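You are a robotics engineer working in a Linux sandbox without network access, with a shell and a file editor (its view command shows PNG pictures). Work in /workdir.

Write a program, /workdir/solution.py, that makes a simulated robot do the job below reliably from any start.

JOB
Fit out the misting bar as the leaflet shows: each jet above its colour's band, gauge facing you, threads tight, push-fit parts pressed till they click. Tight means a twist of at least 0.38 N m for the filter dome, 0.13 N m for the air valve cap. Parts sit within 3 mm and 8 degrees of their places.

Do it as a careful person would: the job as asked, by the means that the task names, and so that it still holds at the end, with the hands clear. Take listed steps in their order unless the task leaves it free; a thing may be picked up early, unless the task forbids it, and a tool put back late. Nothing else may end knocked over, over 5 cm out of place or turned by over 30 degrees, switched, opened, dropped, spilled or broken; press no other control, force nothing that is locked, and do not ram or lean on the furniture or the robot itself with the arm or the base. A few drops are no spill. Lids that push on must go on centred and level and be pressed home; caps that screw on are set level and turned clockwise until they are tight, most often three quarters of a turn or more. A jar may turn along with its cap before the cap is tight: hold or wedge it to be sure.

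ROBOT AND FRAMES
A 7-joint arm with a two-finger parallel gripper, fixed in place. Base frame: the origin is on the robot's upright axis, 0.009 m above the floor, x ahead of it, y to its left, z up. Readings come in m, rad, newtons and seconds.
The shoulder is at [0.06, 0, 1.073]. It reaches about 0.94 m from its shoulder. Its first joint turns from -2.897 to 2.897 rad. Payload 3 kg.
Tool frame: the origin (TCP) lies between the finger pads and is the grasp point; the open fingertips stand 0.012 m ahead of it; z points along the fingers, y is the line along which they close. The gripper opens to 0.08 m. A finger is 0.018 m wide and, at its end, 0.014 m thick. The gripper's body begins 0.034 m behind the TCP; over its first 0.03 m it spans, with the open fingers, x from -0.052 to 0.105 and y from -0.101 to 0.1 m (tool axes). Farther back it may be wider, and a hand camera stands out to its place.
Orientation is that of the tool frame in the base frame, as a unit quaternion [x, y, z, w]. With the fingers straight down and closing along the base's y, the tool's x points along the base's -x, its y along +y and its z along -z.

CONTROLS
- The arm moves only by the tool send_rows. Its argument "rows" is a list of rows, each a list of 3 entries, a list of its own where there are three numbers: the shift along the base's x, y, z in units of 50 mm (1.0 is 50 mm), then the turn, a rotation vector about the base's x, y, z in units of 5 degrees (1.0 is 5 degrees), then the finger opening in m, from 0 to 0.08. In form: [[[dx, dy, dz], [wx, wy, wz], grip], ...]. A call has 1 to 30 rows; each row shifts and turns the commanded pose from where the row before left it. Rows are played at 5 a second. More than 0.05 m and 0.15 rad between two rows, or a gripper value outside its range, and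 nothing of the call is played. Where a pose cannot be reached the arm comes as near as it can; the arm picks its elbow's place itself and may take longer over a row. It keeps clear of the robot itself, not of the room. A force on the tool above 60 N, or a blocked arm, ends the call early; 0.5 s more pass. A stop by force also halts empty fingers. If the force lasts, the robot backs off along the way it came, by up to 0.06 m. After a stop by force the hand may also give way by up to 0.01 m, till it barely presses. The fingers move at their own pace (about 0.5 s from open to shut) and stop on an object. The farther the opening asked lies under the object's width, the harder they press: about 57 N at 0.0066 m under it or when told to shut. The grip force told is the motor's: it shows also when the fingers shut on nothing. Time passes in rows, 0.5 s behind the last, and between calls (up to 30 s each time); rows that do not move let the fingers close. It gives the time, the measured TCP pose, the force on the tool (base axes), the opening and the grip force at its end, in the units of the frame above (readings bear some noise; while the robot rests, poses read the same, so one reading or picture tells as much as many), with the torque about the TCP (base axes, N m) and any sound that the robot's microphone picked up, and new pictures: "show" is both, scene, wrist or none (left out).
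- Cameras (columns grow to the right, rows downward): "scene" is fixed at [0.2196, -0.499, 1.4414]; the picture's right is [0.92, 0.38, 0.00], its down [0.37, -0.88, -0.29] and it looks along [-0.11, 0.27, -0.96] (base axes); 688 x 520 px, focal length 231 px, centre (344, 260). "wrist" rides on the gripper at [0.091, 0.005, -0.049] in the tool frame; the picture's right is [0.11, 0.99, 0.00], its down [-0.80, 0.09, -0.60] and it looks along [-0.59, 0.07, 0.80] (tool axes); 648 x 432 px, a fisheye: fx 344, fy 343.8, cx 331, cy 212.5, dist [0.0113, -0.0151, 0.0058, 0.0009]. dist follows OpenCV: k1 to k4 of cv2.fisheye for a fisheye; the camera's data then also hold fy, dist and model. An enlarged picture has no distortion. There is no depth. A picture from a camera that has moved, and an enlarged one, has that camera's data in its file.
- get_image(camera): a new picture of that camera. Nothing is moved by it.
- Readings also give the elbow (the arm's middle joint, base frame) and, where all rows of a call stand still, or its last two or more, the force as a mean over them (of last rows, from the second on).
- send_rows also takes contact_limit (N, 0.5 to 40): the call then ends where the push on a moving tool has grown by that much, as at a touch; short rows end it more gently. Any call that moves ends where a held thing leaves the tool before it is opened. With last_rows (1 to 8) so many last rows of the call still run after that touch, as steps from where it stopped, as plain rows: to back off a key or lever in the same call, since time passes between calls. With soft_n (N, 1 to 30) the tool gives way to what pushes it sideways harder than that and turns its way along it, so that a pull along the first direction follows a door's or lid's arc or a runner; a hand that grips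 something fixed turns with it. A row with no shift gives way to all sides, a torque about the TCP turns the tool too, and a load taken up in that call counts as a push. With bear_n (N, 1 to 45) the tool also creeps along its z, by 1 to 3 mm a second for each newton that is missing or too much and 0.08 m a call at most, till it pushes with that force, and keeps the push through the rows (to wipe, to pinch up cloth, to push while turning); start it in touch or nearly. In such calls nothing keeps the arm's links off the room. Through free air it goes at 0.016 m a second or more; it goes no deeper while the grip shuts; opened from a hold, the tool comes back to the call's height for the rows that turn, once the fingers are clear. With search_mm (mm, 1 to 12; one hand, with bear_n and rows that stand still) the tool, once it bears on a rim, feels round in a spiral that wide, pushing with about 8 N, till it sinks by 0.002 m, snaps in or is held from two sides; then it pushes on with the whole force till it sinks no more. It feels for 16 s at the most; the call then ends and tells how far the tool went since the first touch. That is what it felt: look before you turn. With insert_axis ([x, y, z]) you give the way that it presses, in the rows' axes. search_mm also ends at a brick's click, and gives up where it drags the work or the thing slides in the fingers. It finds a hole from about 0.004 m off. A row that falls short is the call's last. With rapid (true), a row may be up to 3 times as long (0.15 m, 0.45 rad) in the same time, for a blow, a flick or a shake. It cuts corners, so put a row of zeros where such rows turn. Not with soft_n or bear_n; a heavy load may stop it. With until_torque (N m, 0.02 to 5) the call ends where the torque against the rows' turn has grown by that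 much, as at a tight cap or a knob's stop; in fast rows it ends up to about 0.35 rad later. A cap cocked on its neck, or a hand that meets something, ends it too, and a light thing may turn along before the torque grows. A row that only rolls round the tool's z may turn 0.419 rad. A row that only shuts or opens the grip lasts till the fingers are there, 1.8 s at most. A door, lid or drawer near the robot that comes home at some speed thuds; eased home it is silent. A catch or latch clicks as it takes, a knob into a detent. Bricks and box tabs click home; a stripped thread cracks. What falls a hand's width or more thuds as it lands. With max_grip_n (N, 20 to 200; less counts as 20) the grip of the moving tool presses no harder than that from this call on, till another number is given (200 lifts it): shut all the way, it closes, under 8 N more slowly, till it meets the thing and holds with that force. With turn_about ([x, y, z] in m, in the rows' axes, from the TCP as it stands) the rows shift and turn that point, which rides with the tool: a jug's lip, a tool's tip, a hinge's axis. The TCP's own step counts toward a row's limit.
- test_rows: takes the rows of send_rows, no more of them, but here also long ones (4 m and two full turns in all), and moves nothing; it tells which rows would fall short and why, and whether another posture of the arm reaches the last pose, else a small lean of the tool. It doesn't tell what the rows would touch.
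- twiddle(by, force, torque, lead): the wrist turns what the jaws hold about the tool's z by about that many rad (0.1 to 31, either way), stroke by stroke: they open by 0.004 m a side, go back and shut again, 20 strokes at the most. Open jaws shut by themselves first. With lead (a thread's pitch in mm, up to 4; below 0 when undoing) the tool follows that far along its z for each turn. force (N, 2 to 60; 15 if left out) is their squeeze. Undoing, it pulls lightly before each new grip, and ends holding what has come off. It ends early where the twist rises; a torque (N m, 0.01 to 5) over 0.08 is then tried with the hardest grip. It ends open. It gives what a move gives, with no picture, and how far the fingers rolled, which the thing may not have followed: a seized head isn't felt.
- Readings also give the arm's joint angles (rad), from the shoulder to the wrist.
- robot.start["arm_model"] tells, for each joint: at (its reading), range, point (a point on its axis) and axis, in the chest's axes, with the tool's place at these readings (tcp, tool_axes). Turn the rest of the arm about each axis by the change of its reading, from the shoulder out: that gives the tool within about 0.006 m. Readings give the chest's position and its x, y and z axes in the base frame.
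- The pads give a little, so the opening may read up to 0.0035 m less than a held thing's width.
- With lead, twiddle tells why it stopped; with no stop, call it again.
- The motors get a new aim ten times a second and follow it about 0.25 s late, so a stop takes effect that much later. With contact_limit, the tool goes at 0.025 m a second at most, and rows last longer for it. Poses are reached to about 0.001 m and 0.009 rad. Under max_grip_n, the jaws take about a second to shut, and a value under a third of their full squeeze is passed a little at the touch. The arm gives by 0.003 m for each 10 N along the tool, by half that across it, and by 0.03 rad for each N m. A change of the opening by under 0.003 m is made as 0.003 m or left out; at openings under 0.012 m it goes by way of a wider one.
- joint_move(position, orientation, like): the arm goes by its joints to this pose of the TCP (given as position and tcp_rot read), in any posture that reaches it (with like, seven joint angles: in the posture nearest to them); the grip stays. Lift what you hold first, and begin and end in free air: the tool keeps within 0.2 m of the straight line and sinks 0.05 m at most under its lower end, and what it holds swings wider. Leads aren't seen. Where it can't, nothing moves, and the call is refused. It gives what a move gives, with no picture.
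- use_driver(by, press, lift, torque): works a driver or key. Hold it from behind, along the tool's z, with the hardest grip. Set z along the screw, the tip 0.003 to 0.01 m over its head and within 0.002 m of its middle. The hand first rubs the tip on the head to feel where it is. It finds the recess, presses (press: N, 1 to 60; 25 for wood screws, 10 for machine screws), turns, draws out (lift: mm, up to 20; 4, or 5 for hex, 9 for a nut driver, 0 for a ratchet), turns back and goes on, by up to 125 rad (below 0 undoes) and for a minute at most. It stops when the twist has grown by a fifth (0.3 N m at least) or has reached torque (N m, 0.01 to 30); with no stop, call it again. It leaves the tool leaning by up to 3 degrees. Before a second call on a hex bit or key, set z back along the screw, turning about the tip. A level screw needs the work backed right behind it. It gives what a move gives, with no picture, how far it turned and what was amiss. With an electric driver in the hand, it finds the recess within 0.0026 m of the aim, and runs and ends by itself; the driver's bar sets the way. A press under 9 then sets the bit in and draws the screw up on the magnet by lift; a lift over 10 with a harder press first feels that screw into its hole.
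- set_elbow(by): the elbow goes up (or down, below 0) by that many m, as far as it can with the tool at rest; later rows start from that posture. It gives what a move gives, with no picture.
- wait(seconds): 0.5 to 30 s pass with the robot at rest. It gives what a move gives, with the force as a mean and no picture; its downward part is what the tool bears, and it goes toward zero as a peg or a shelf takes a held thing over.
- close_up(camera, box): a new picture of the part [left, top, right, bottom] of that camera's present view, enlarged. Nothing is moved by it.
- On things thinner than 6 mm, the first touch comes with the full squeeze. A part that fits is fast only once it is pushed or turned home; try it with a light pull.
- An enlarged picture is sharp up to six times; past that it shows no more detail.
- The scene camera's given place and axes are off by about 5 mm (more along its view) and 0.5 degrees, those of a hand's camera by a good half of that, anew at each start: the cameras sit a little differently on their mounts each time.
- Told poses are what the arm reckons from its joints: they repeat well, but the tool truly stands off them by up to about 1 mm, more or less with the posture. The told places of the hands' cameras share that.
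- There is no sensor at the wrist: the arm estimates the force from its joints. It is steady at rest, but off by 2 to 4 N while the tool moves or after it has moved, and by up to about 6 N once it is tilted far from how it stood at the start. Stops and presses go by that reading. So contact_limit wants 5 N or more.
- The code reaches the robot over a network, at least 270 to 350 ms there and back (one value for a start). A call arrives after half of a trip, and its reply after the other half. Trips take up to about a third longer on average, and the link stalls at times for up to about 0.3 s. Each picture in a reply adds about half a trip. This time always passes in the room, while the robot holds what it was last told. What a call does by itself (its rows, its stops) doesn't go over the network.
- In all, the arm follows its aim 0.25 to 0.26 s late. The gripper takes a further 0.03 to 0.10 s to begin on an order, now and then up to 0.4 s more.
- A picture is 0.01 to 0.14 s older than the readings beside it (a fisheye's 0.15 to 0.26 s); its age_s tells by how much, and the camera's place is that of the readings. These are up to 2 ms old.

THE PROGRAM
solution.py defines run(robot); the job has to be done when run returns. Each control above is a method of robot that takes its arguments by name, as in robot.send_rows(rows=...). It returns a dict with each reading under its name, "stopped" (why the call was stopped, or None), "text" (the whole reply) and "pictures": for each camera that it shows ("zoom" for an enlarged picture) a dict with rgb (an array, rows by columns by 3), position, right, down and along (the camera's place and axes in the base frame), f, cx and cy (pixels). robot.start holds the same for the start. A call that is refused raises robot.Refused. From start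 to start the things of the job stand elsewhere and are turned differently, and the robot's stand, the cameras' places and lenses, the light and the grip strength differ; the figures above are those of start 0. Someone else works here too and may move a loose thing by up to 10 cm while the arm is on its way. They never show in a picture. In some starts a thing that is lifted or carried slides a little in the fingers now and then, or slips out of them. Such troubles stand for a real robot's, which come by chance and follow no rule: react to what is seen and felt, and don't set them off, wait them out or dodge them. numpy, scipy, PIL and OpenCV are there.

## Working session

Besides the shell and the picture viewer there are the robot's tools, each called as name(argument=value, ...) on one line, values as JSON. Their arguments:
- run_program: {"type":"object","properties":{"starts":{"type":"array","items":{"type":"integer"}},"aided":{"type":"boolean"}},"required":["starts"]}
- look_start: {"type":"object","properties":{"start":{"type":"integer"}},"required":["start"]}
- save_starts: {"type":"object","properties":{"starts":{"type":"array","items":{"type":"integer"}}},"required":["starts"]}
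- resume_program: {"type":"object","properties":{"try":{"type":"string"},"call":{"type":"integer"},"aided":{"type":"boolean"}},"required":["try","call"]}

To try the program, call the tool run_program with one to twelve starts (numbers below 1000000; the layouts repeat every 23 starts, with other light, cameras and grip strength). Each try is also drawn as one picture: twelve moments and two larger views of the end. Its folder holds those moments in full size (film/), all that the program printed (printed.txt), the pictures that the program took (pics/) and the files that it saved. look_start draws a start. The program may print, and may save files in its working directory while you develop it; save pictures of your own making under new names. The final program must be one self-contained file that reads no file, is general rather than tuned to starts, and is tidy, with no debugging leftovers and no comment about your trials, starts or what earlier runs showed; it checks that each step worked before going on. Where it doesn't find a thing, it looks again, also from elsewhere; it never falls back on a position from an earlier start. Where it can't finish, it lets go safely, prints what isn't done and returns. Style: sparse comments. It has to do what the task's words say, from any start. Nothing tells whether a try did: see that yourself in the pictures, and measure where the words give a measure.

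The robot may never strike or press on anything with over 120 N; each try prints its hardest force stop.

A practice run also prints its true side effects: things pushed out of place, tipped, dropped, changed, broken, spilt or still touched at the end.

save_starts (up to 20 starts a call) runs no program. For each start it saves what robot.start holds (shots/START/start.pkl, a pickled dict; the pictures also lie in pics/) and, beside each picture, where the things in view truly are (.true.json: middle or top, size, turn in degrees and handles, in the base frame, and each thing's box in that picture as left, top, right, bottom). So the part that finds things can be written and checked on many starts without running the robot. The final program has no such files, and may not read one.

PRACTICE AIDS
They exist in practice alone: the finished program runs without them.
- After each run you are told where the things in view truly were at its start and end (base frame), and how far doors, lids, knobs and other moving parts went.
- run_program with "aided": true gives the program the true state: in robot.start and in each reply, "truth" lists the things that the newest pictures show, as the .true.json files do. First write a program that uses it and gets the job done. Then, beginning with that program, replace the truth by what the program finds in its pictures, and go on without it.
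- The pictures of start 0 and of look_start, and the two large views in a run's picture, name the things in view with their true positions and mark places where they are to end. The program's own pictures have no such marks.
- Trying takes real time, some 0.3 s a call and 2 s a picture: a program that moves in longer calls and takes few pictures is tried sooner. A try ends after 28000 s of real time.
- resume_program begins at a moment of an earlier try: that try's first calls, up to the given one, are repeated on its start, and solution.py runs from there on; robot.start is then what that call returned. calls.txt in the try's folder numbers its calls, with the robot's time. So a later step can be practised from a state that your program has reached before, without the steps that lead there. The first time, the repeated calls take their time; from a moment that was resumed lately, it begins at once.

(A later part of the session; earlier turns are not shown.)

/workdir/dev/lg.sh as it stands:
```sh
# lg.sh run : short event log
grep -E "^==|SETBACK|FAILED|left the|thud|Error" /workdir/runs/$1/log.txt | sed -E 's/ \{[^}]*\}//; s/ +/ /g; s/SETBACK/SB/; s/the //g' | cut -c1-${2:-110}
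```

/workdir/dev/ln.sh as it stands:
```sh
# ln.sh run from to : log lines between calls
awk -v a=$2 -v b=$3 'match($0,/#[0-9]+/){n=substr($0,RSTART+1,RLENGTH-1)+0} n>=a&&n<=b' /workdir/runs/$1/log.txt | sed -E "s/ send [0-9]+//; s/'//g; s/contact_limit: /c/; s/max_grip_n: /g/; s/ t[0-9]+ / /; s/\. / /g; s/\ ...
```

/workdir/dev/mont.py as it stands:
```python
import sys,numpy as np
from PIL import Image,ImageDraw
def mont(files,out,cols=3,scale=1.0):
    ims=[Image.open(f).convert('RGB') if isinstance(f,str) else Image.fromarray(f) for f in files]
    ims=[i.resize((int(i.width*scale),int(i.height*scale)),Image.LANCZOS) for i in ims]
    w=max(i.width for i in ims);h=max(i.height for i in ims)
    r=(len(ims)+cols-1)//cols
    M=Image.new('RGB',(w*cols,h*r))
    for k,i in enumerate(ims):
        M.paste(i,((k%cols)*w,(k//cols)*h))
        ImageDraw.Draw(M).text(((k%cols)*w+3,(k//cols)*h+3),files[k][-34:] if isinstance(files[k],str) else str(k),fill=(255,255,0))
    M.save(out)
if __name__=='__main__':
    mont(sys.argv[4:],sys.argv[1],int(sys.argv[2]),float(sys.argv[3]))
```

run_program(starts=[23,25,26,27,28,30,31,35,36,40,44,45])

```text
start 23: the program ran to its end; ended at 1054 s after 440 calls; force stops 0; side effects: none; picture: runs/038_start23/film.png
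truly, at the start (base frame, m): seal ring middle [0.713, -0.156, 0.759], turned -145.0 degrees; valve float middle [0.642, -0.097, 0.75], turned -32.0 degrees; mesh cartridge middle [0.363, -0.66, 0.762], turned 76.0 degrees; filter dome middle [0.546, -0.337, 0.757], turned 113.0 degrees; air valve cap middle [0.31, -0.766, 0.744], turned -134.0 degrees; small pressure gauge middle [0.602, -0.261, 0.765], turned -2.0 degrees; mist riser middle [0.485, -0.48, 0.778], turned 50.0 degrees; mist riser middle [0.43, -0.512, 0.778], turned -162.0 degrees; mist riser middle [0.376, -0.545, 0.778], turned 144.0 degrees; mist riser middle [0.321, -0.577, 0.778], turned 145.0 degrees; blue jet middle [0.205, -0.612, 0.74], turned -54.0 degrees; orange jet middle [0.39, -0.334, 0.74], turned 43.0 degrees; green jet middle [0.555, -0.686, 0.74], turned -119.0 degrees; red jet middle [0.589, -0.581, 0.739], turned -76.0 degrees; mist spreader middle [0.496, -0.231, 0.74], turned 120.0 degrees; mist spreader middle [0.553, -0.136, 0.74], turned 151.0 degrees
truly, at the end (base frame, m): seal ring middle [0.735, -0.322, 0.794], turned -155.0 degrees; filter dome middle [0.736, -0.322, 0.83], turned -51.0 degrees; air valve cap middle [0.46, -0.634, 0.816], turned -9.0 degrees; small pressure gauge middle [0.687, -0.377, 0.814], turned -132.0 degrees; mist riser middle [0.642, -0.429, 0.82], turned 54.0 degrees; mist riser middle [0.596, -0.48, 0.82], turned -144.0 degrees; mist riser middle [0.551, -0.532, 0.82], turned 148.0 degrees; mist riser middle [0.505, -0.583, 0.82], turned 163.0 degrees; blue jet middle [0.642, -0.429, 0.869], turned 138.0 degrees; orange jet middle [0.596, -0.48, 0.869], turned 139.0 degrees; green jet middle [0.551, -0.532, 0.869], turned -144.0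 degrees; red jet middle [0.505, -0.583, 0.869], turned -47.0 degrees; mist spreader middle [0.596, -0.48, 0.886], turned 109.0 degrees; mist spreader middle [0.551, -0.532, 0.886], turned 111.0 degrees; mist spreader middle [0.642, -0.429, 0.886], turned -152.0 degrees; mist spreader middle [0.505, -0.583, 0.886], turned -14.0 degrees
The misting bar is fitted out.

start 25: the program ran to its end; ended at 1507 s after 717 calls; force stops 0; side effects: none; picture: runs/038_start25/film.png
truly, at the start (base frame, m): seal ring middle [0.176, 0.351, 0.77], turned 7.0 degrees; valve float middle [0.409, 0.31, 0.761], turned -28.0 degrees; mesh cartridge middle [-0.037, 0.38, 0.773], turned 113.0 degrees; filter dome middle [0.096, 0.553, 0.769], turned 103.0 degrees; air valve cap middle [0.365, 0.339, 0.756], turned -6.0 degrees; small pressure gauge middle [0.148, 0.434, 0.754], turned -131.0 degrees; mist riser middle [0.516, 0.442, 0.788], turned -5.0 degrees; mist riser middle [0.575, 0.454, 0.788], turned 46.0 degrees; mist riser middle [0.633, 0.467, 0.788], turned 125.0 degrees; mist riser middle [0.692, 0.479, 0.788], turned -86.0 degrees; blue jet middle [0.788, 0.382, 0.752], turned -32.0 degrees; orange jet middle [0.571, 0.504, 0.752], turned -143.0 degrees; green jet middle [0.496, 0.316, 0.752], turned 124.0 degrees; red jet middle [0.45, 0.524, 0.752], turned 33.0 degrees; mist spreader middle [0.31, 0.506, 0.753], turned -92.0 degrees; mist spreader middle [0.308, 0.392, 0.753], turned 62.0 degrees
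truly, at the end (base frame, m): seal ring middle [0.209, 0.568, 0.803], turned 11.0 degrees; filter dome middle [0.209, 0.567, 0.838], turned 63.0 degrees; air valve cap middle [0.602, 0.595, 0.824], turned 115.0 degrees; small pressure gauge middle [0.278, 0.572, 0.822], turned 4.0 degrees; mist riser middle [0.343, 0.577, 0.828], turned 14.0 degrees; mist riser middle [0.408, 0.582, 0.828], turned 67.0 degrees; mist riser middle [0.473, 0.586, 0.828], turned 144.0 degrees; mist riser middle [0.537, 0.591, 0.828], turned -66.0 degrees; blue jet middle [0.343, 0.577, 0.874], turned -97.0 degrees; orange jet middle [0.408, 0.582, 0.874], turned -72.0 degrees; green jet middle [0.473, 0.586, 0.874], turned -100.0 degrees; red jet middle [0.537, 0.591, 0.874], turned -122.0 degrees; mist spreader middle [0.473, 0.586, 0.891], turned -134.0 degrees; mist spreader middle [0.408, 0.582, 0.891], turned 82.0 degrees; mist spreader middle [0.343, 0.577, 0.891], turned -172.0 degrees; mist spreader middle [0.537, 0.591, 0.891], turned -163.0 degrees
the gauge is not where it was expected
the gauge does not go into its place
the orange jet has missed its place
the orange jet has missed its place
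the fingers did not get the red jet
The misting bar is fitted out.

start 26: the program ran to its end; ended at 1072 s after 494 calls; force stops 0; side effects: none; picture: runs/038_start26/film.png
truly, at the start (base frame, m): seal ring middle [0.166, 0.582, 0.774], turned -35.0 degrees; valve float middle [0.824, 0.191, 0.765], turned 90.0 degrees; mesh cartridge middle [0.426, 0.494, 0.777], turned 105.0 degrees; filter dome middle [0.064, 0.715, 0.772], turned -63.0 degrees; air valve cap middle [0.311, 0.552, 0.76], turned -58.0 degrees; small pressure gauge middle [0.309, 0.452, 0.758], turned -59.0 degrees; mist riser middle [0.49, 0.378, 0.791], turned -175.0 degrees; mist riser middle [0.544, 0.352, 0.791], turned -165.0 degrees; mist riser middle [0.597, 0.327, 0.791], turned -59.0 degrees; mist riser middle [0.651, 0.301, 0.791], turned -27.0 degrees; blue jet middle [0.771, 0.436, 0.756], turned 178.0 degrees; orange jet middle [0.635, 0.166, 0.756], turned -147.0 degrees; green jet middle [0.425, 0.272, 0.756], turned -25.0 degrees; red jet middle [0.775, 0.338, 0.756], turned 69.0 degrees; mist spreader middle [0.33, 0.363, 0.756], turned -57.0 degrees; mist spreader middle [0.457, 0.427, 0.756], turned -145.0 degrees
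truly, at the end (base frame, m): seal ring middle [0.338, 0.67, 0.807], turned -73.0 degrees; filter dome middle [0.338, 0.67, 0.841], turned -10.0 degrees; air valve cap middle [0.661, 0.448, 0.827], turned 88.0 degrees; small pressure gauge middle [0.395, 0.631, 0.826], turned -34.0 degrees; mist riser middle [0.449, 0.594, 0.831], turned -165.0 degrees; mist riser middle [0.502, 0.558, 0.831], turned -154.0 degrees; mist riser middle [0.555, 0.521, 0.831], turned -33.0 degrees; mist riser middle [0.608, 0.485, 0.831], turned -16.0 degrees; blue jet middle [0.449, 0.594, 0.877], turned -158.0 degrees; orange jet middle [0.502, 0.558, 0.877], turned -124.0 degrees; green jet middle [0.555, 0.521, 0.877], turned -140.0 degrees; red jet middle [0.608, 0.485, 0.877], turned -173.0 degrees; mist spreader middle [0.608, 0.485, 0.894], turned -77.0 degrees; mist spreader middle [0.502, 0.558, 0.894], turned 166.0 degrees; mist spreader middle [0.555, 0.521, 0.894], turned 92.0 degrees; mist spreader middle [0.449, 0.594, 0.894], turned -10.0 degrees
The misting bar is fitted out.

start 27: the program ran to its end; ended at 1226 s after 499 calls; force stops 0; side effects: none; picture: runs/038_start27/film.png
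truly, at the start (base frame, m): seal ring middle [0.353, 0.424, 0.767], turned 98.0 degrees; valve float middle [0.916, 0.115, 0.758], turned 69.0 degrees; mesh cartridge middle [0.523, 0.174, 0.77], turned -152.0 degrees; filter dome middle [0.5, 0.26, 0.765], turned -122.0 degrees; air valve cap middle [0.721, -0.138, 0.753], turned -141.0 degrees; small pressure gauge middle [0.377, 0.638, 0.752], turned 70.0 degrees; mist riser middle [0.562, 0.12, 0.783], turned -58.0 degrees; mist riser middle [0.595, 0.075, 0.783], turned -51.0 degrees; mist riser middle [0.628, 0.029, 0.783], turned 117.0 degrees; mist riser middle [0.661, -0.016, 0.783], turned 173.0 degrees; blue jet middle [0.373, 0.273, 0.749], turned 155.0 degrees; orange jet middle [0.837, 0.043, 0.749], turned -124.0 degrees; green jet middle [0.926, -0.022, 0.749], turned 94.0 degrees; red jet middle [0.722, 0.328, 0.749], turned -97.0 degrees; mist spreader middle [0.742, 0.032, 0.75], turned 137.0 degrees; mist spreader middle [0.653, 0.118, 0.75], turned -59.0 degrees
truly, at the end (base frame, m): seal ring middle [0.572, 0.448, 0.798], turned 84.0 degrees; filter dome middle [0.572, 0.448, 0.83], turned 134.0 degrees; air valve cap middle [0.765, 0.132, 0.817], turned 157.0 degrees; small pressure gauge middle [0.606, 0.392, 0.816], turned -59.0 degrees; mist riser middle [0.638, 0.34, 0.821], turned -41.0 degrees; mist riser middle [0.67, 0.288, 0.821], turned -19.0 degrees; mist riser middle [0.701, 0.236, 0.821], turned 133.0 degrees; mist riser middle [0.733, 0.184, 0.821], turned -171.0 degrees; blue jet middle [0.638, 0.34, 0.864], turned -116.0 degrees; orange jet middle [0.67, 0.288, 0.864], turned 178.0 degrees; green jet middle [0.701, 0.236, 0.864], turned 164.0 degrees; red jet middle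 [0.733, 0.184, 0.864], turned -166.0 degrees; mist spreader middle [0.701, 0.236, 0.88], turned 124.0 degrees; mist spreader middle [0.67, 0.288, 0.88], turned -43.0 degrees; mist spreader middle [0.638, 0.34, 0.88], turned -116.0 degrees; mist spreader middle [0.733, 0.184, 0.88], turned -93.0 degrees
The misting bar is fitted out.

start 28: the program ran to its end; ended at 1227 s after 520 calls; force stops 0; side effects: none; picture: runs/038_start28/film.png
truly, at the start (base frame, m): seal ring middle [0.236, 0.414, 0.762], turned 1.0 degrees; valve float middle [0.705, -0.029, 0.753], turned -30.0 degrees; mesh cartridge middle [0.412, 0.301, 0.766], turned 119.0 degrees; filter dome middle [0.257, 0.231, 0.76], turned -86.0 degrees; air valve cap middle [0.797, -0.128, 0.747], turned 127.0 degrees; small pressure gauge middle [0.335, 0.332, 0.769], turned -96.0 degrees; mist riser middle [0.514, 0.133, 0.781], turned 48.0 degrees; mist riser middle [0.547, 0.077, 0.781], turned 23.0 degrees; mist riser middle [0.58, 0.021, 0.781], turned 65.0 degrees; mist riser middle [0.613, -0.035, 0.781], turned 82.0 degrees; blue jet middle [0.763, -0.058, 0.742], turned -169.0 degrees; orange jet middle [0.567, -0.144, 0.742], turned -73.0 degrees; green jet middle [0.504, 0.28, 0.751], turned 65.0 degrees; red jet middle [0.441, -0.011, 0.742], turned -19.0 degrees; mist spreader middle [0.459, 0.217, 0.743], turned 28.0 degrees; mist spreader middle [0.397, 0.028, 0.743], turned 101.0 degrees
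truly, at the end (base frame, m): seal ring middle [0.439, 0.434, 0.798], turned -23.0 degrees; filter dome middle [0.439, 0.434, 0.835], turned -60.0 degrees; air valve cap middle [0.683, 0.083, 0.82], turned 60.0 degrees; small pressure gauge middle [0.482, 0.371, 0.819], turned -56.0 degrees; mist riser middle [0.522, 0.314, 0.825], turned 67.0 degrees; mist riser middle [0.562, 0.256, 0.825], turned 43.0 degrees; mist riser middle [0.602, 0.198, 0.825], turned 86.0 degrees; mist riser middle [0.643, 0.141, 0.825], turned 101.0 degrees; blue jet middle [0.522, 0.314, 0.875], turned -142.0 degrees; orange jet middle [0.562, 0.256, 0.875], turned 164.0 degrees; green jet middle [0.602, 0.198, 0.875], turned -165.0 degrees; red jet middle [0.643, 0.141, 0.875], turned -179.0 degrees; mist spreader middle [0.522, 0.314, 0.893], turned 33.0 degrees; mist spreader middle [0.562, 0.256, 0.893], turned 121.0 degrees; mist spreader middle [0.602, 0.198, 0.893], turned 144.0 degrees; mist spreader middle [0.643, 0.141, 0.893], turned 75.0 degrees
the arm did not get through (out of reach)
the arm did not get through (out of reach)
the arm did not get through (out of reach)
the arm did not get through (out of reach)
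the arm did not get through (out of reach)
The misting bar is fitted out.

start 30: the program ran to its end; ended at 1257 s after 548 calls; force stops 0; side effects: none; picture: runs/038_start30/film.png
truly, at the start (base frame, m): seal ring middle [-0.002, 0.679, 0.76], turned -57.0 degrees; valve float middle [0.233, 0.578, 0.751], turned -162.0 degrees; mesh cartridge middle [0.057, 0.758, 0.763], turned 35.0 degrees; filter dome middle [0.206, 0.486, 0.758], turned 119.0 degrees; air valve cap middle [0.514, 0.323, 0.745], turned 36.0 degrees; small pressure gauge middle [0.24, 0.661, 0.748], turned -33.0 degrees; mist riser middle [0.365, 0.556, 0.777], turned 63.0 degrees; mist riser middle [0.414, 0.523, 0.777], turned -44.0 degrees; mist riser middle [0.464, 0.489, 0.777], turned -176.0 degrees; mist riser middle [0.514, 0.456, 0.777], turned 96.0 degrees; blue jet middle [0.4, 0.368, 0.741], turned 83.0 degrees; orange jet middle [0.439, 0.383, 0.741], turned 123.0 degrees; green jet middle [0.542, 0.51, 0.749], turned -102.0 degrees; red jet middle [0.444, 0.569, 0.749], turned 115.0 degrees; mist spreader middle [0.607, 0.426, 0.742], turned 85.0 degrees; mist spreader middle [0.292, 0.405, 0.742], turned -153.0 degrees
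truly, at the end (base frame, m): seal ring middle [0.183, 0.762, 0.793], turned -73.0 degrees; filter dome middle [0.182, 0.762, 0.827], turned 107.0 degrees; air valve cap middle [0.521, 0.56, 0.813], turned -81.0 degrees; small pressure gauge middle [0.242, 0.726, 0.812], turned -31.0 degrees; mist riser middle [0.298, 0.693, 0.817], turned 77.0 degrees; mist riser middle [0.354, 0.66, 0.817], turned -45.0 degrees; mist riser middle [0.409, 0.626, 0.817], turned -161.0 degrees; mist riser middle [0.465, 0.593, 0.817], turned 111.0 degrees; blue jet middle [0.298, 0.693, 0.863], turned -104.0 degrees; orange jet middle [0.354, 0.66, 0.863], turned -59.0 degrees; green jet middle [0.409, 0.626, 0.863], turned -162.0 degrees; red jet middle [0.465, 0.593, 0.863], turned -109.0 degrees; mist spreader middle [0.409, 0.626, 0.88], turned 99.0 degrees; mist spreader middle [0.354, 0.66, 0.88], turned -154.0 degrees; mist spreader middle [0.465, 0.593, 0.88], turned 71.0 degrees; mist spreader middle [0.298, 0.693, 0.88], turned -63.0 degrees
the arm did not get through (out of reach)
the arm did not get through (out of reach)
the arm did not get through (out of reach)
the arm did not get through (out of reach)
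the arm did not get through (out of reach)
The misting bar is fitted out.

start 31: the program ran to its end; ended at 1477 s after 753 calls; force stops 0; side effects: none; picture: runs/038_start31/film.png
truly, at the start (base frame, m): seal ring middle [0.16, 0.625, 0.775], turned -15.0 degrees; valve float middle [0.689, 0.355, 0.765], turned 167.0 degrees; mesh cartridge middle [0.042, 0.765, 0.778], turned -174.0 degrees; filter dome middle [0.303, 0.504, 0.773], turned 91.0 degrees; air valve cap middle [0.667, 0.16, 0.759], turned -104.0 degrees; small pressure gauge middle [0.171, 0.466, 0.758], turned 57.0 degrees; mist riser middle [0.426, 0.41, 0.793], turned -148.0 degrees; mist riser middle [0.485, 0.384, 0.793], turned -70.0 degrees; mist riser middle [0.544, 0.358, 0.793], turned -75.0 degrees; mist riser middle [0.603, 0.332, 0.793], turned -165.0 degrees; blue jet middle [0.712, 0.319, 0.755], turned 40.0 degrees; orange jet middle [0.454, 0.267, 0.755], turned 149.0 degrees; green jet middle [0.518, 0.456, 0.755], turned 9.0 degrees; red jet middle [0.734, 0.563, 0.755], turned 122.0 degrees; mist spreader middle [0.34, 0.593, 0.756], turned -5.0 degrees; mist spreader middle [0.152, 0.776, 0.756], turned 60.0 degrees
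truly, at the end (base frame, m): seal ring middle [0.305, 0.713, 0.81], turned 96.0 degrees; filter dome middle [0.305, 0.713, 0.847], turned -19.0 degrees; air valve cap middle [0.639, 0.454, 0.832], turned 139.0 degrees; small pressure gauge middle [0.364, 0.667, 0.832], turned 7.0 degrees; mist riser middle [0.426, 0.41, 0.793], turned -148.0 degrees; mist riser middle [0.485, 0.384, 0.793], turned -70.0 degrees; mist riser middle [0.544, 0.358, 0.793], turned -75.0 degrees; mist riser middle [0.603, 0.332, 0.793], turned -165.0 degrees; blue jet middle [0.712, 0.319, 0.755], turned 40.0 degrees; orange jet middle [0.454, 0.267, 0.755], turned 149.0 degrees; green jet middle [0.518, 0.456, 0.755], turned 9.0 degrees; red jet middle [0.734, 0.563, 0.755], turned 122.0 degrees; mist spreader middle [0.34, 0.593, 0.756], turned -5.0 degrees; mist spreader middle [0.152, 0.776, 0.756], turned 60.0 degrees; mist spreader middle [0.363, 0.439, 0.756], turned 78.0 degrees; mist spreader middle [0.41, 0.535, 0.756], turned -148.0 degrees
the float is not where it was expected
the fingers did not get the ring
the ring has slipped out of the fingers
FAILED gauge
Not fitted: gauge, riser, riser, riser, riser, blue jet, orange jet, green jet, red jet, spreader, spreader, spreader, spreader

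start 35: the program ran to its end; ended at 1117 s after 502 calls; force stops 0; side effects: none; picture: runs/038_start35/film.png
truly, at the start (base frame, m): seal ring middle [0.113, 0.577, 0.756], turned 153.0 degrees; valve float middle [0.476, 0.386, 0.747], turned -47.0 degrees; mesh cartridge middle [0.071, 0.741, 0.759], turned -75.0 degrees; filter dome middle [0.264, 0.571, 0.754], turned -12.0 degrees; air valve cap middle [0.644, 0.347, 0.742], turned 114.0 degrees; small pressure gauge middle [0.13, 0.668, 0.741], turned 110.0 degrees; mist riser middle [0.359, 0.373, 0.773], turned -136.0 degrees; mist riser middle [0.404, 0.337, 0.773], turned 62.0 degrees; mist riser middle [0.449, 0.301, 0.773], turned 130.0 degrees; mist riser middle [0.494, 0.265, 0.773], turned 150.0 degrees; blue jet middle [0.366, 0.289, 0.752], turned 129.0 degrees; orange jet middle [0.219, 0.463, 0.738], turned 66.0 degrees; green jet middle [0.333, 0.469, 0.738], turned -27.0 degrees; red jet middle [0.55, 0.174, 0.738], turned 137.0 degrees; mist spreader middle [0.186, 0.42, 0.739], turned -58.0 degrees; mist spreader middle [0.303, 0.396, 0.739], turned 95.0 degrees
truly, at the end (base frame, m): seal ring middle [0.279, 0.683, 0.788], turned 138.0 degrees; filter dome middle [0.279, 0.683, 0.821], turned 79.0 degrees; air valve cap middle [0.552, 0.42, 0.807], turned 15.0 degrees; small pressure gauge middle [0.327, 0.636, 0.806], turned -44.0 degrees; mist riser middle [0.372, 0.593, 0.811], turned -119.0 degrees; mist riser middle [0.417, 0.55, 0.811], turned 80.0 degrees; mist riser middle [0.462, 0.507, 0.811], turned 147.0 degrees; mist riser middle [0.507, 0.463, 0.811], turned 165.0 degrees; blue jet middle [0.372, 0.593, 0.856], turned 146.0 degrees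; orange jet middle [0.417, 0.55, 0.856], turned -101.0 degrees; green jet middle [0.462, 0.507, 0.856], turned -137.0 degrees; red jet middle [0.507, 0.463, 0.856], turned -104.0 degrees; mist spreader middle [0.417, 0.55, 0.872], turned -72.0 degrees; mist spreader middle [0.462, 0.507, 0.872], turned 36.0 degrees; mist spreader middle [0.372, 0.593, 0.872], turned -38.0 degrees; mist spreader middle [0.507, 0.463, 0.872], turned -99.0 degrees
the arm did not get through (out of reach)
The misting bar is fitted out.

start 36: the program ran to its end; ended at 987 s after 417 calls; force stops 0; side effects: none; picture: runs/038_start36/film.png
truly, at the start (base frame, m): seal ring middle [0.264, 0.505, 0.773], turned 107.0 degrees; valve float middle [0.757, 0.006, 0.764], turned 123.0 degrees; mesh cartridge middle [0.44, 0.4, 0.776], turned -144.0 degrees; filter dome middle [0.358, 0.571, 0.771], turned -87.0 degrees; air valve cap middle [0.733, 0.098, 0.759], turned -41.0 degrees; small pressure gauge middle [0.304, 0.657, 0.757], turned -59.0 degrees; mist riser middle [0.487, 0.252, 0.79], turned 15.0 degrees; mist riser middle [0.534, 0.218, 0.79], turned -28.0 degrees; mist riser middle [0.582, 0.183, 0.79], turned -144.0 degrees; mist riser middle [0.63, 0.149, 0.79], turned -16.0 degrees; blue jet middle [0.589, 0.391, 0.763], turned -95.0 degrees; orange jet middle [0.336, 0.379, 0.755], turned -31.0 degrees; green jet middle [0.408, 0.233, 0.755], turned -3.0 degrees; red jet middle [0.452, 0.463, 0.755], turned 146.0 degrees; mist spreader middle [0.568, 0.283, 0.756], turned 76.0 degrees; mist spreader middle [0.715, 0.314, 0.764], turned -109.0 degrees
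truly, at the end (base frame, m): seal ring middle [0.476, 0.594, 0.806], turned 82.0 degrees; filter dome middle [0.476, 0.595, 0.839], turned -92.0 degrees; air valve cap middle [0.696, 0.275, 0.826], turned 14.0 degrees; small pressure gauge middle [0.515, 0.538, 0.824], turned -56.0 degrees; mist riser middle [0.552, 0.485, 0.83], turned 19.0 degrees; mist riser middle [0.588, 0.433, 0.83], turned -8.0 degrees; mist riser middle [0.624, 0.38, 0.83], turned -125.0 degrees; mist riser middle [0.66, 0.327, 0.83], turned -11.0 degrees; blue jet middle [0.59, 0.393, 0.763], turned 3.0 degrees; orange jet middle [0.336, 0.379, 0.755], turned -31.0 degrees; green jet middle [0.408, 0.233, 0.755], turned -3.0 degrees; red jet middle [0.452, 0.463, 0.755], turned 146.0 degrees; mist spreader middle [0.568, 0.283, 0.756], turned 76.0 degrees; mist spreader middle [0.725, 0.169, 0.756], turned 161.0 degrees; mist spreader middle [0.408, 0.364, 0.756], turned 169.0 degrees; mist spreader middle [0.457, 0.736, 0.756], turned 29.0 degrees
the blue jet is not where it was expected
there is no room to grip the blue jet
there is no room to grip the blue jet
there is no room to grip the blue jet
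there is no room to grip the blue jet
there is no room to grip the blue jet
there is no room to grip the blue jet
there is no room to grip the blue jet
there is no room to grip the blue jet
there is no room to grip the blue jet
there is no room to grip the blue jet
there is no room to grip the blue jet
there is no room to grip the blue jet
there is no room to grip the blue jet
FAILED blue jet
Not fitted: blue jet, orange jet, green jet, red jet, spreader, spreader, spreader, spreader

start 40: the program ran to its end; ended at 816 s after 333 calls; force stops 1, the hardest at 60 N; side effects: none; picture: runs/038_start40/film.png
truly, at the start (base frame, m): seal ring middle [0.264, 0.557, 0.767], turned -67.0 degrees; valve float middle [0.825, 0.009, 0.758], turned -58.0 degrees; mesh cartridge middle [0.442, 0.387, 0.771], turned -173.0 degrees; filter dome middle [0.412, 0.54, 0.765], turned 88.0 degrees; air valve cap middle [0.763, 0.173, 0.752], turned -144.0 degrees; small pressure gauge middle [0.447, 0.777, 0.75], turned 3.0 degrees; mist riser middle [0.53, 0.325, 0.786], turned 21.0 degrees; mist riser middle [0.57, 0.275, 0.786], turned 179.0 degrees; mist riser middle [0.609, 0.225, 0.786], turned -72.0 degrees; mist riser middle [0.648, 0.176, 0.786], turned -115.0 degrees; blue jet middle [0.64, 0.263, 0.748], turned -173.0 degrees; orange jet middle [0.52, 0.117, 0.748], turned -176.0 degrees; green jet middle [0.602, 0.397, 0.756], turned -170.0 degrees; red jet middle [0.488, 0.437, 0.748], turned 15.0 degrees; mist spreader middle [0.279, 0.412, 0.749], turned -140.0 degrees; mist spreader middle [0.382, 0.434, 0.749], turned 179.0 degrees
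truly, at the end (base frame, m): seal ring middle [0.447, 0.629, 0.802], turned -72.0 degrees; mesh cartridge middle [0.447, 0.63, 0.834], turned -148.0 degrees; filter dome middle [0.413, 0.541, 0.765], turned 88.0 degrees; air valve cap middle [0.717, 0.31, 0.824], turned 162.0 degrees; small pressure gauge middle [0.232, 0.692, 0.75], turned -117.0 degrees; mist riser middle [0.53, 0.325, 0.786], turned 21.0 degrees; mist riser middle [0.57, 0.275, 0.786], turned 179.0 degrees; mist riser middle [0.609, 0.225, 0.786], turned -72.0 degrees; mist riser middle [0.648, 0.176, 0.786], turned -115.0 degrees; blue jet middle [0.64, 0.263, 0.748], turned -173.0 degrees; orange jet middle [0.52, 0.117, 0.748], turned -176.0 degrees; green jet middle [0.602, 0.397, 0.756], turned -170.0 degrees; red jet middle [0.488, 0.437, 0.748], turned 15.0 degrees; mist spreader middle [0.279, 0.412, 0.749], turned -140.0 degrees; mist spreader middle [0.156, 0.647, 0.749], turned -53.0 degrees; mist spreader middle [0.382, 0.434, 0.749], turned 179.0 degrees
the green jet is not where it was expected
the float has slipped out of the fingers
the fingers met something on their way down
the fingers met something on their way down
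the fingers met something on their way down
the fingers met something on their way down
the fingers met something on their way down
the fingers met something on their way down
the fingers met something on their way down
the fingers met something on their way down
the fingers met something on their way down
the fingers met something on their way down
the fingers met something on their way down
the fingers met something on their way down
the fingers met something on their way down
FAILED dome
Not fitted: dome, gauge, riser, riser, riser, riser, blue jet, orange jet, green jet, red jet, spreader, spreader, spreader, spreader

start 44: the program ran to its end; ended at 1299 s after 488 calls; force stops 0; side effects: none; picture: runs/038_start44/film.png
truly, at the start (base frame, m): seal ring middle [0.219, 0.625, 0.766], turned -48.0 degrees; valve float middle [0.496, 0.236, 0.757], turned -174.0 degrees; mesh cartridge middle [0.357, 0.434, 0.768], turned 165.0 degrees; filter dome middle [0.334, 0.815, 0.764], turned 91.0 degrees; air valve cap middle [0.699, 0.214, 0.752], turned -64.0 degrees; small pressure gauge middle [0.26, 0.702, 0.75], turned 27.0 degrees; mist riser middle [0.505, 0.401, 0.782], turned -48.0 degrees; mist riser middle [0.543, 0.359, 0.782], turned -48.0 degrees; mist riser middle [0.581, 0.317, 0.782], turned -48.0 degrees; mist riser middle [0.619, 0.275, 0.782], turned -48.0 degrees; blue jet middle [0.74, 0.276, 0.748], turned 97.0 degrees; orange jet middle [0.653, 0.313, 0.748], turned -16.0 degrees; green jet middle [0.761, 0.222, 0.748], turned 128.0 degrees; red jet middle [0.588, 0.599, 0.748], turned -68.0 degrees; mist spreader middle [0.394, 0.615, 0.749], turned -122.0 degrees; mist spreader middle [0.335, 0.506,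 0.749], turned 37.0 degrees
truly, at the end (base frame, m): seal ring middle [0.426, 0.687, 0.797], turned -65.0 degrees; filter dome middle [0.426, 0.687, 0.829], turned 75.0 degrees; air valve cap middle [0.678, 0.411, 0.816], turned -117.0 degrees; small pressure gauge middle [0.484, 0.626, 0.807], turned 145.0 degrees; mist riser middle [0.505, 0.401, 0.782], turned -48.0 degrees; mist riser middle [0.543, 0.359, 0.782], turned -48.0 degrees; mist riser middle [0.581, 0.317, 0.782], turned -48.0 degrees; mist riser middle [0.619, 0.275, 0.782], turned -48.0 degrees; blue jet middle [0.74, 0.276, 0.748], turned 97.0 degrees; orange jet middle [0.653, 0.313, 0.748], turned -16.0 degrees; green jet middle [0.761, 0.222, 0.748], turned 128.0 degrees; red jet middle [0.635, 0.166, 0.748], turned -68.0 degrees; mist spreader middle [0.394, 0.615, 0.749], turned -122.0 degrees; mist spreader middle [0.335, 0.506, 0.749], turned 37.0 degrees; mist spreader middle [0.321, 0.643, 0.749], turned -11.0 degrees; mist spreader middle [0.46, 0.457, 0.749], turned -30.0 degrees
the cap is not where it was expected
the gauge has missed its place
the gauge is not where it was expected
the gauge is not where it was expected
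the gauge is not where it was expected
the gauge is not where it was expected
the gauge is not where it was expected
the gauge is not where it was expected
there is no room to grip the gauge
there is no room to grip the gauge
the gauge is not where it was expected
the gauge is not where it was expected
the gauge is not where it was expected
the gauge is not where it was expected
FAILED gauge
Not fitted: gauge, riser, riser, riser, riser, blue jet, orange jet, green jet, red jet, spreader, spreader, spreader, spreader

start 45: the program ran to its end; ended at 1201 s after 504 calls; force stops 0; side effects: none; picture: runs/038_start45/film.png
truly, at the start (base frame, m): seal ring middle [0.191, 0.573, 0.768], turned -39.0 degrees; valve float middle [0.596, 0.145, 0.759], turned -130.0 degrees; mesh cartridge middle [0.307, 0.688, 0.771], turned -124.0 degrees; filter dome middle [0.316, 0.821, 0.766], turned -13.0 degrees; air valve cap middle [0.655, 0.127, 0.753], turned 141.0 degrees; small pressure gauge middle [0.435, 0.542, 0.756], turned -62.0 degrees; mist riser middle [0.489, 0.398, 0.787], turned 156.0 degrees; mist riser middle [0.535, 0.355, 0.787], turned -54.0 degrees; mist riser middle [0.582, 0.311, 0.787], turned 116.0 degrees; mist riser middle [0.628, 0.267, 0.787], turned -137.0 degrees; blue jet middle [0.507, 0.432, 0.749], turned 112.0 degrees; orange jet middle [0.649, 0.331, 0.749], turned -174.0 degrees; green jet middle [0.488, 0.226, 0.749], turned 104.0 degrees; red jet middle [0.538, 0.407, 0.748], turned 13.0 degrees; mist spreader middle [0.313, 0.62, 0.749], turned 22.0 degrees; mist spreader middle [0.182, 0.496, 0.749], turned 88.0 degrees
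truly, at the end (base frame, m): seal ring middle [0.415, 0.648, 0.803], turned -53.0 degrees; filter dome middle [0.414, 0.648, 0.84], turned -41.0 degrees; air valve cap middle [0.716, 0.356, 0.825], turned -151.0 degrees; small pressure gauge middle [0.468, 0.596, 0.823], turned -44.0 degrees; mist riser middle [0.517, 0.548, 0.829], turned 157.0 degrees; mist riser middle [0.567, 0.5, 0.829], turned -38.0 degrees; mist riser middle [0.617, 0.452, 0.829], turned 117.0 degrees; mist riser middle [0.666, 0.404, 0.829], turned -136.0 degrees; blue jet middle [0.517, 0.548, 0.878], turned -101.0 degrees; orange jet middle [0.567, 0.5, 0.878], turned -100.0 degrees; green jet middle [0.617, 0.452, 0.878], turned -75.0 degrees; red jet middle [0.666, 0.404, 0.878], turned 19.0 degrees; mist spreader middle [0.666, 0.404, 0.896], turned 53.0 degrees; mist spreader middle [0.567, 0.5, 0.896], turned 59.0 degrees; mist spreader middle [0.517, 0.548, 0.896], turned 83.0 degrees; mist spreader middle [0.617, 0.452, 0.896], turned -110.0 degrees
the blue jet is not where it was expected
the fingers met something on their way down
the fingers met something on their way down
the red jet is not where it was expected
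The misting bar is fitted out.
```

```bash
cd /workdir; sh dev/lg.sh 038_start31 90 | head -24; grep -E "gauge|dial|mouth" runs/038_start31/log.txt | sed -E 's/ +/ /g' | sed -n 1,40p | cut -c1-130
```

```text
== #35 slot 0 float [378.6 -47.2 -0.2] tilt 0.6 az -99
SB sight float is not where it was expected
== #40 slot 0 float None
== #56 slot 1 ring [-205.7 -158.3 25.7] tilt 1.0 az -174
 #103 send 2 t212 [-204.4 -158.3 31. ] F [-1. -1. 2.] w55.4 g28.5 stopped in row 2: held t
 #126 send 2 t251 [-205.1 -158. 31.3] F [-2. -2. 3.] w55.1 g28.4 stopped in row 2: held th
 #164 send 2 t321 [-204.9 -158.2 31.1] F [-2. -1. 3.] w55.1 g28.9 stopped in row 2: held t
SB advance fingers did not get ring
== #174 slot 1 ring [-204.9 -158.3 27.1] tilt 0.3 az 108
SB check_hold ring has slipped out of fingers
== #269 slot 1 ring None
== #275 slot 1 ring [-209.5 -86.3 -0.1] tilt 1.0 az 146
== #290 slot 2 cartridge [-383.1 -120.3 -0.4] tilt 0.4 az 138
== #304 slot 3 cap [ 481.5 -215.5 -0.8] tilt 1.7 az -166
== #320 slot 3 cap [278.6 0.1 79.9] tilt 0.4 az -109
== #328 slot 4 dome [ -45. -188.1 26.5] tilt 89.4 az 39
== #370 slot 4 dome [-144.5 0.3 72.7] tilt 0.5 az -102
== #378 slot 4 dome [-144.3 -0.1 65.9] tilt 0.3 az 138
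== #386 slot 4 dome [-144.1 -0.2 66.5] tilt 0.3 az -135
== #394 slot 5 gauge [-134. -280.9 9.5] tilt 90.1 az 5
== #409 slot 5 gauge [-69.8 -0.7 50.4] tilt 0.9 az 45
== #425 slot 5 gauge [-69.4 0.7 50.2] tilt 0.6 az -72
== #439 slot 5 gauge [-69.7 0.3 50.2] tilt 0.5 az -70
== #456 slot 5 gauge [-69.5 0.5 50.3] tilt 0.6 az -79
 dial [0.98 0. ]
 mouth#51 [0.32 0.17 0.01] q [ 0.57 0.81 0.12 1.37 -0.11 0.97 -0.05]
 mouth#285 [-0.07 0.08 -0.34] q [ 1.01 0.96 0.29 1.23 -0.28 0.99 0.04]
 mouth#299 [ 0.22 -0.06 0.34] q [ 1.04 0.88 0.29 1.24 -0.26 1.06 0.06]
 mouth#315 [ 0.23 0.3 -0.28] q [ 0.57 0.84 0.12 1.37 -0.11 0.93 -0.05]
 mouth#339 [ 0.18 -0.3 -0.04] q [ 1.16 0.64 0.06 1.89 -0.21 -0.17 0.12]
== #394 slot 5 gauge [-134. -280.9 9.5] tilt 90.1 az 5
 dial [0.99 0. ]
 sight#396 gauge 1.17 [-133.7 -280.1 11.6] tilt 90.2 az 4 moved [0.3 0.8 2.1]
 hold#403 gauge 1.11 d [-0.35 -0.05 -0.17] rot [ 1.53 -0.71 -2.7 ] grip [ 0.15 -0.05 6.88]
 mouth#404 [ 0.87 -0.17 0.38] q [ 0.56 1.09 0.65 1.21 0.21 1.16 -1.89]
 dial [0.97 0.01]
 seat#409 gauge 1.10 [-69.8 -0.7 50.4] tilt 0.9 az 45 moved [-0.3 -0.7 1.2]
== #409 slot 5 gauge [-69.8 -0.7 50.4] tilt 0.9 az 45
 dial [-0.62 0.31]
 sight#413 gauge 1.13 [-68.2 -0.1 50.1] tilt 0.5 az 169 moved [ 1.6 0.6 -0.3]
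 hold#419 gauge 1.14 d [-0.03 0.11 -0.15] rot [-0.27 0.24 0. ] grip [-0.03 0.11 6.13]
 mouth#420 [ 0.35 -0.31 0.24] q [ 1. 0.82 0.18 1.38 -0.16 0.95 -0.47]
 dial [-0.65 0.31]
 seat#425 gauge 1.08 [-69.4 0.7 50.2] tilt 0.6 az -72 moved [0.1 0.7 1. ]
== #425 slot 5 gauge [-69.4 0.7 50.2] tilt 0.6 az -72
 dial [-0.63 0.31]
 sight#427 gauge 1.08 [-69.6 0.9 50.2] tilt 0.8 az -97 moved [-0.2 0.2 0. ]
 hold#433 gauge 1.14 d [ 0.62 0.01 -1.07] rot [-0.57 -0.04 0.07] grip [0.62 0.01 5.21]
 mouth#434 [ 0.35 -0.27 0.44] q [ 1.03 0.82 0.16 1.38 -0.15 0.95 -0.47]
 dial [-0.65 0.31]
 seat#439 gauge 1.09 [-69.7 0.3 50.2] tilt 0.5 az -70 moved [-0.2 0.3 1. ]
== #439 slot 5 gauge [-69.7 0.3 50.2] tilt 0.5 az -70
 dial [-0.63 0.31]
 sight#441 gauge 1.08 [-70.1 0.1 50.4] tilt 0.5 az -25 moved [-0.4 -0.2 0.2]
 hold#447 gauge 1.13 d [-0.33 0.08 0.47] rot [ 0.95 0.18 -0.16] grip [-0.33 0.08 6.75]
 mouth#448 [ 0.22 -0.27 0.32] q [ 1.02 0.82 0.17 1.38 -0.15 0.95 -0.47]
 dial [-0.65 0.31]
 seat#456 gauge 1.07 [-69.5 0.5 50.3] tilt 0.6 az -79 moved [0. 0.5 1.1]
== #456 slot 5 gauge [-69.5 0.5 50.3] tilt 0.6 az -79
 dial [-0.63 0.31]
 sight#458 gauge 1.09 [-70.2 0.4 50.1] tilt 0.6 az -22 moved [-0.7 -0.1 -0.2]
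 hold#464 gauge 1.14 d [-0.45 -0.07 0.35] rot [ 0.83 -0.02 0.13] grip [-0.45 -0.07 6.62]
 mouth#465 [ 0.42 -0.23 0.18] q [ 1. 0.82 0.18 1.39 -0.16 0.94 -0.47]
 dial [-0.65 0.31]
```

```bash
cd /workdir; grep -n "slot 5 gauge" runs/038_start44/log.txt | head -8 | cut -c1-100; a=$(grep "slot 5 gauge" runs/038_start44/log.txt | head -1 | sed -E 's/== #([0-9]+).*/\1/'); sh dev/ln.sh 038_start44 $a $((a+62)) | cut -c1-125
```

```text
202:== #199 slot 5 gauge [-282.5 -103.9    9.1] tilt 89.8 az -15
215:== #210 slot 5 gauge [-367.1 -203.9   10.5] tilt 90.0 az -45
235:== #226 slot 5 gauge [-61.3  -0.5  44.8] tilt 1.1 az 92
276:== #262 slot 5 gauge [-61.6  -0.   44.5] tilt 0.7 az 21
283:== #267 slot 5 gauge None
302:== #292 slot 5 gauge [-48.    6.8   7.3] tilt 3.4 az 97
309:== #297 slot 5 gauge None
319:== #306 slot 5 gauge None
 seat#199 dome 0.95 [-127.5 0.4 59.4] tilt 0.5 az -69 moved [0.5 0.4 0.6]
FILLED dome
== #199 slot 5 gauge [-282.5 -103.9 9.1] tilt 89.8 az -15
 #200 [-242.2 -115.3 62.9] F [ 3 1 -1] w48.6 g0.1 
 dial [0.74 0 ]
 sight#201 gauge 1.13 [-281.6 -103.2 10.3] tilt 89.9 az -15 moved [0.9 0.7 1.2]
 #202 [-240.9 -114.1 50.4] F [ 1 -1 -0] w48.6 g0.1 
 #203 {c9} [-240.9 -114 13.9] F [-0 -0 1] w48.6 g0.0 
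 #204 {g200} [-240.9 -113.9 14.2] F [ 0 -1 1] w41.6 g45.1 
 #205 {c40} [-241.5 -114 38.1] F [1 1 0] w41.6 g45.2 
 #206 [-336.9 -232.8 34.1] F [ 1 -0 -1] w41.6 g45.3 
 hold#207 gauge 0.84 d [-0.34 -0.01 0.14] rot [-0.1 0.18 -0.22] grip [ 1.93 -0.01 3.34]
 #208 {c7} [-337 -233.3 13.9] F [ 1 -1 -2] w41.6 g45.1 
 #209 {g200} [-337 -233.3 14.1] F [ 1 -1 -1] w51.6 g0.0 
 #210 [-337.2 -232.7 58.7] F [ 0 -2 -1] w51.6 g0.0 
== #210 slot 5 gauge [-367.1 -203.9 10.5] tilt 90.0 az -45
 #211 [-335.3 -235 70.6] F [ 1 -3 -0] w57.6 g0.1 
 #212 [-335.4 -234.8 70.3] F [ 1 -3 -0] w57.6 g0.0 
 dial [0.97 0.02]
 sight#213 gauge 1.19 [-366.2 -203.3 10 ] tilt 90.1 az -45 moved [ 0.9 0.6 -0.5]
 #214 [-334.8 -234.7 58.7] F [ 0 -3 1] w57.6 g0.2 
 #215 {c9} [-334.7 -234.2 20.4] F [-0 -1 0] w57.6 g0.1 
 #216 {g200} [-334.7 -234.3 20.5] F [ 0 -1 1] w40.8 g44.9 
 #217 {c40} [-335.1 -234.4 44.7] F [ 1 -1 -2] w40.8 g44.8 
 #218 [-116.6 -58.2 166.1] F [-0 -0 -1] w40.8 g44.7 
 #219 [-57.4 -10.4 105.2] F [ 1 -2 -2] w40.8 g45.4 
 hold#220 gauge 1.18 d [ 0.49 0.04 -0.18] rot [ 0.26 0.25 -0.21] grip [-6.6 0.04 7.92]
 mouth#221 [ 0.56 0.21 -0.09] q [ 0.21 1.08 0.85 1.62 -2.27 0.35 1.57]
 #222 [-57.5 -10 103.3] F [ 1 -1 -1] w40.8 g45.0 
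 #223 {c8} [-58.2 -9.8 91.5] F [-0 -1 -1] w40.8 g45.5 
 lowered#223: calls 1 tool-lowest [ 0.2 -0.1 1 ] allowed 1.0 lean 50
 #224 {g200} [-58.2 -9.8 91.5] F [ 1 -3 -1] w50.8 g0.0 
 #225 [-58 -9.7 136.1] F [ 1 -1 0] w50.8 g0.0 
 dial [0.99 0.03]
 seat#226 gauge 1.07 [-61.3 -0.5 44.8] tilt 1.1 az 92 moved [ 0.3 -0.5 1.2]
== #226 slot 5 gauge [-61.3 -0.5 44.8] tilt 1.1 az 92
 #227 [-58.2 -9.7 152.1] F [-0 -2 -1] w50.8 g0.1 
 #228 [-60.7 0.2 146.6] F [-0 1 0] w44.8 g0.0 
 dial []
 sight#229 gauge 0.94 [-60.3 0.5 44.8] tilt 1.1 az -161 moved [1 1 0]
 #230 [-61 0.4 146.7] F [ 2 -0 -0] w44.8 g0.1 
 dial []
 sight#231 gauge 0.97 [-61.6 -0 44.5] tilt 0.7 az 21 moved [-1.3 -0.5 -0.3]
 #232 [-61.4 0.2 135.3] F [2 2 0] w36.8 g0.0 
 #233 {c9} [-60.9 0 95.9] F [ 2 1 -0] w36.8 g0.0 
 #234 {g200} [-61.1 0 96.2] F [ 2 1 -0] w20.8 g44.7 
 #235 {c40} [-61.1 -0.3 120.2] F [ 1 1 -2] w20.8 g45.3 
 #236 [-61.4 0.1 114.2] F [ 1 1 -1] w20.8 g45.4 
 #237 [-61.3 0.1 114.1] F [ 1 1 -1] w20.8 g45.0 
 hold#238 gauge 0.89 d [ 0.92 0.12 -0.65] rot [ -0.11 -20.97 -0.21] grip [0.92 0.12 7.86]
 #239 [-57.5 -0.3 112.6] F [ 2 -0 -2] w20.8 g45.6 
 hold#240 gauge 0.97 d [ 0.35 -0.03 -0.05] rot [-0.1 -3.06 -0.15] grip [1.27 0.09 7.81]
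 mouth#241 [-0.17 -0.51 -0.24] q [ 0.41 1.06 0.75 1.31 -0.35 0.91 1.87]
 #242 [-57 -0.1 108.9] F [ 3 0 -1] w20.8 g45.2 
 #243 {c8} [-58 0 96.6] F [-1 1 -1] w20.8 g45.9 
 lowered#243: calls 1 tool-lowest [-0.5 0.6 -0.4] allowed 1.0 lean 24
 #244 [-58.2 -1 95 ] F [-3 0 4] w20.8 g44.4 
 #245 [-58.1 -1.1 94.9] F [-3 -0 12] w20.8 g45.2 
 #246 [-57.8 -1.3 94.9] F [-4 -1 20] w20.8 g45.2 
 #247 [-57.3 -1.2 94.8] F [-2 -2 29] w20.8 g45.2 
 #248 [-56.6 -1.4 94.4] F [-2 -2 36] w20.8 g45.2 
 #249 [-54.8 -1.7 93.3] F [ 2 -4 45] w20.8 g45.7 
 #250 [-53.2 -1.6 92.8] F [ 3 -5 47] w20.8 g45.6 
 #251 [-52 -1.4 91.8] F [ 6 -6 49] w20.8 g45.3 
 #252 [-50.3 -1.4 90.8] F [ 8 -6 50] w20.8 g44.8 
 #253 [-48.8 -1.5 89.7] F [10 -6 52] w20.8 g45.3 
 #254 [-47.4 -2.4 88.7] F [ 1 -0 0] w20.8 g45.4 
 hold#255 gauge 0.96 d [ 3.48 -0.04 -2.51] rot [ 0.13 -2.25 0.14] grip [4.75 0.05 5.3 ]
SB advance gauge has missed its place
 #256 [-46.7 -2.9 88.7] F [-0 0 2] w20.8 g45.4 
 #257 {c20} [-45.8 -3.4 119.9] F [ 0 1 -2] w20.8 g45.0 
 #258 [-63.8 -2.1 128.9] F [ 1 1 -1] w20.8 g45.0 
 #259 [-66.2 -2 110.3] F [ 1 1 -2] w20.8 g45.1 
 #260 {c7} [-68.2 -0.8 101.5] F [1 0 2] w20.8 g44.9 TOUCH 
 #261 {g200} [-67.1 -1.4 101.7] F [2 1 2] w30.8 g0.0 
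```

```bash
cd /workdir; R=runs/038_start44; python dev/mont.py /tmp/m.png 4 0.42 $R/d226* $R/d231* $R/d238* $R/d240* $R/d255* $R/d26[0-9]* $R/d29[0-9]* ; ls $R/d2[2-9]*; sh dev/ln.sh 038_start44 262 267
```

```text
runs/038_start44/d220_hold_gauge.jpg
runs/038_start44/d221_mouth_gauge.jpg
runs/038_start44/d226_see_gauge.jpg
runs/038_start44/d229_see_gauge.jpg
runs/038_start44/d231_see_gauge.jpg
runs/038_start44/d238_hold_gauge.jpg
runs/038_start44/d240_hold_gauge.jpg
runs/038_start44/d241_mouth_gauge.jpg
runs/038_start44/d255_hold_gauge.jpg
runs/038_start44/d264_see_gauge.jpg
runs/038_start44/d273_see_gauge.jpg
runs/038_start44/d294_see_gauge.jpg
 #262 [-67.2 -1.7 145.4] F [-0 2 -0] w30.8 g0.0 
== #262 slot 5 gauge [-61.6 -0 44.5] tilt 0.7 az 21
 #263 [-60.7 0.5 147 ] F [ 1 -1 1] w44.8 g0.1 
SB sight gauge is not where it was expected
 sight#264 gauge 0.46 [-58.6 -0.6 44.9] tilt 3.0 az 58 moved [ 3 -0.6 0.4]
 #265 [-60.7 0.5 147 ] F [ 1 -1 1] w44.8 g0.0 
 #266 {g200} [-60.6 0.5 147 ] F [ 1 -1 1] w44.8 g0.1 
 #267 {c20} [-60 0.6 179.5] F [ 3 0 -1] w44.8 g0.1 
== #267 slot 5 gauge None
```

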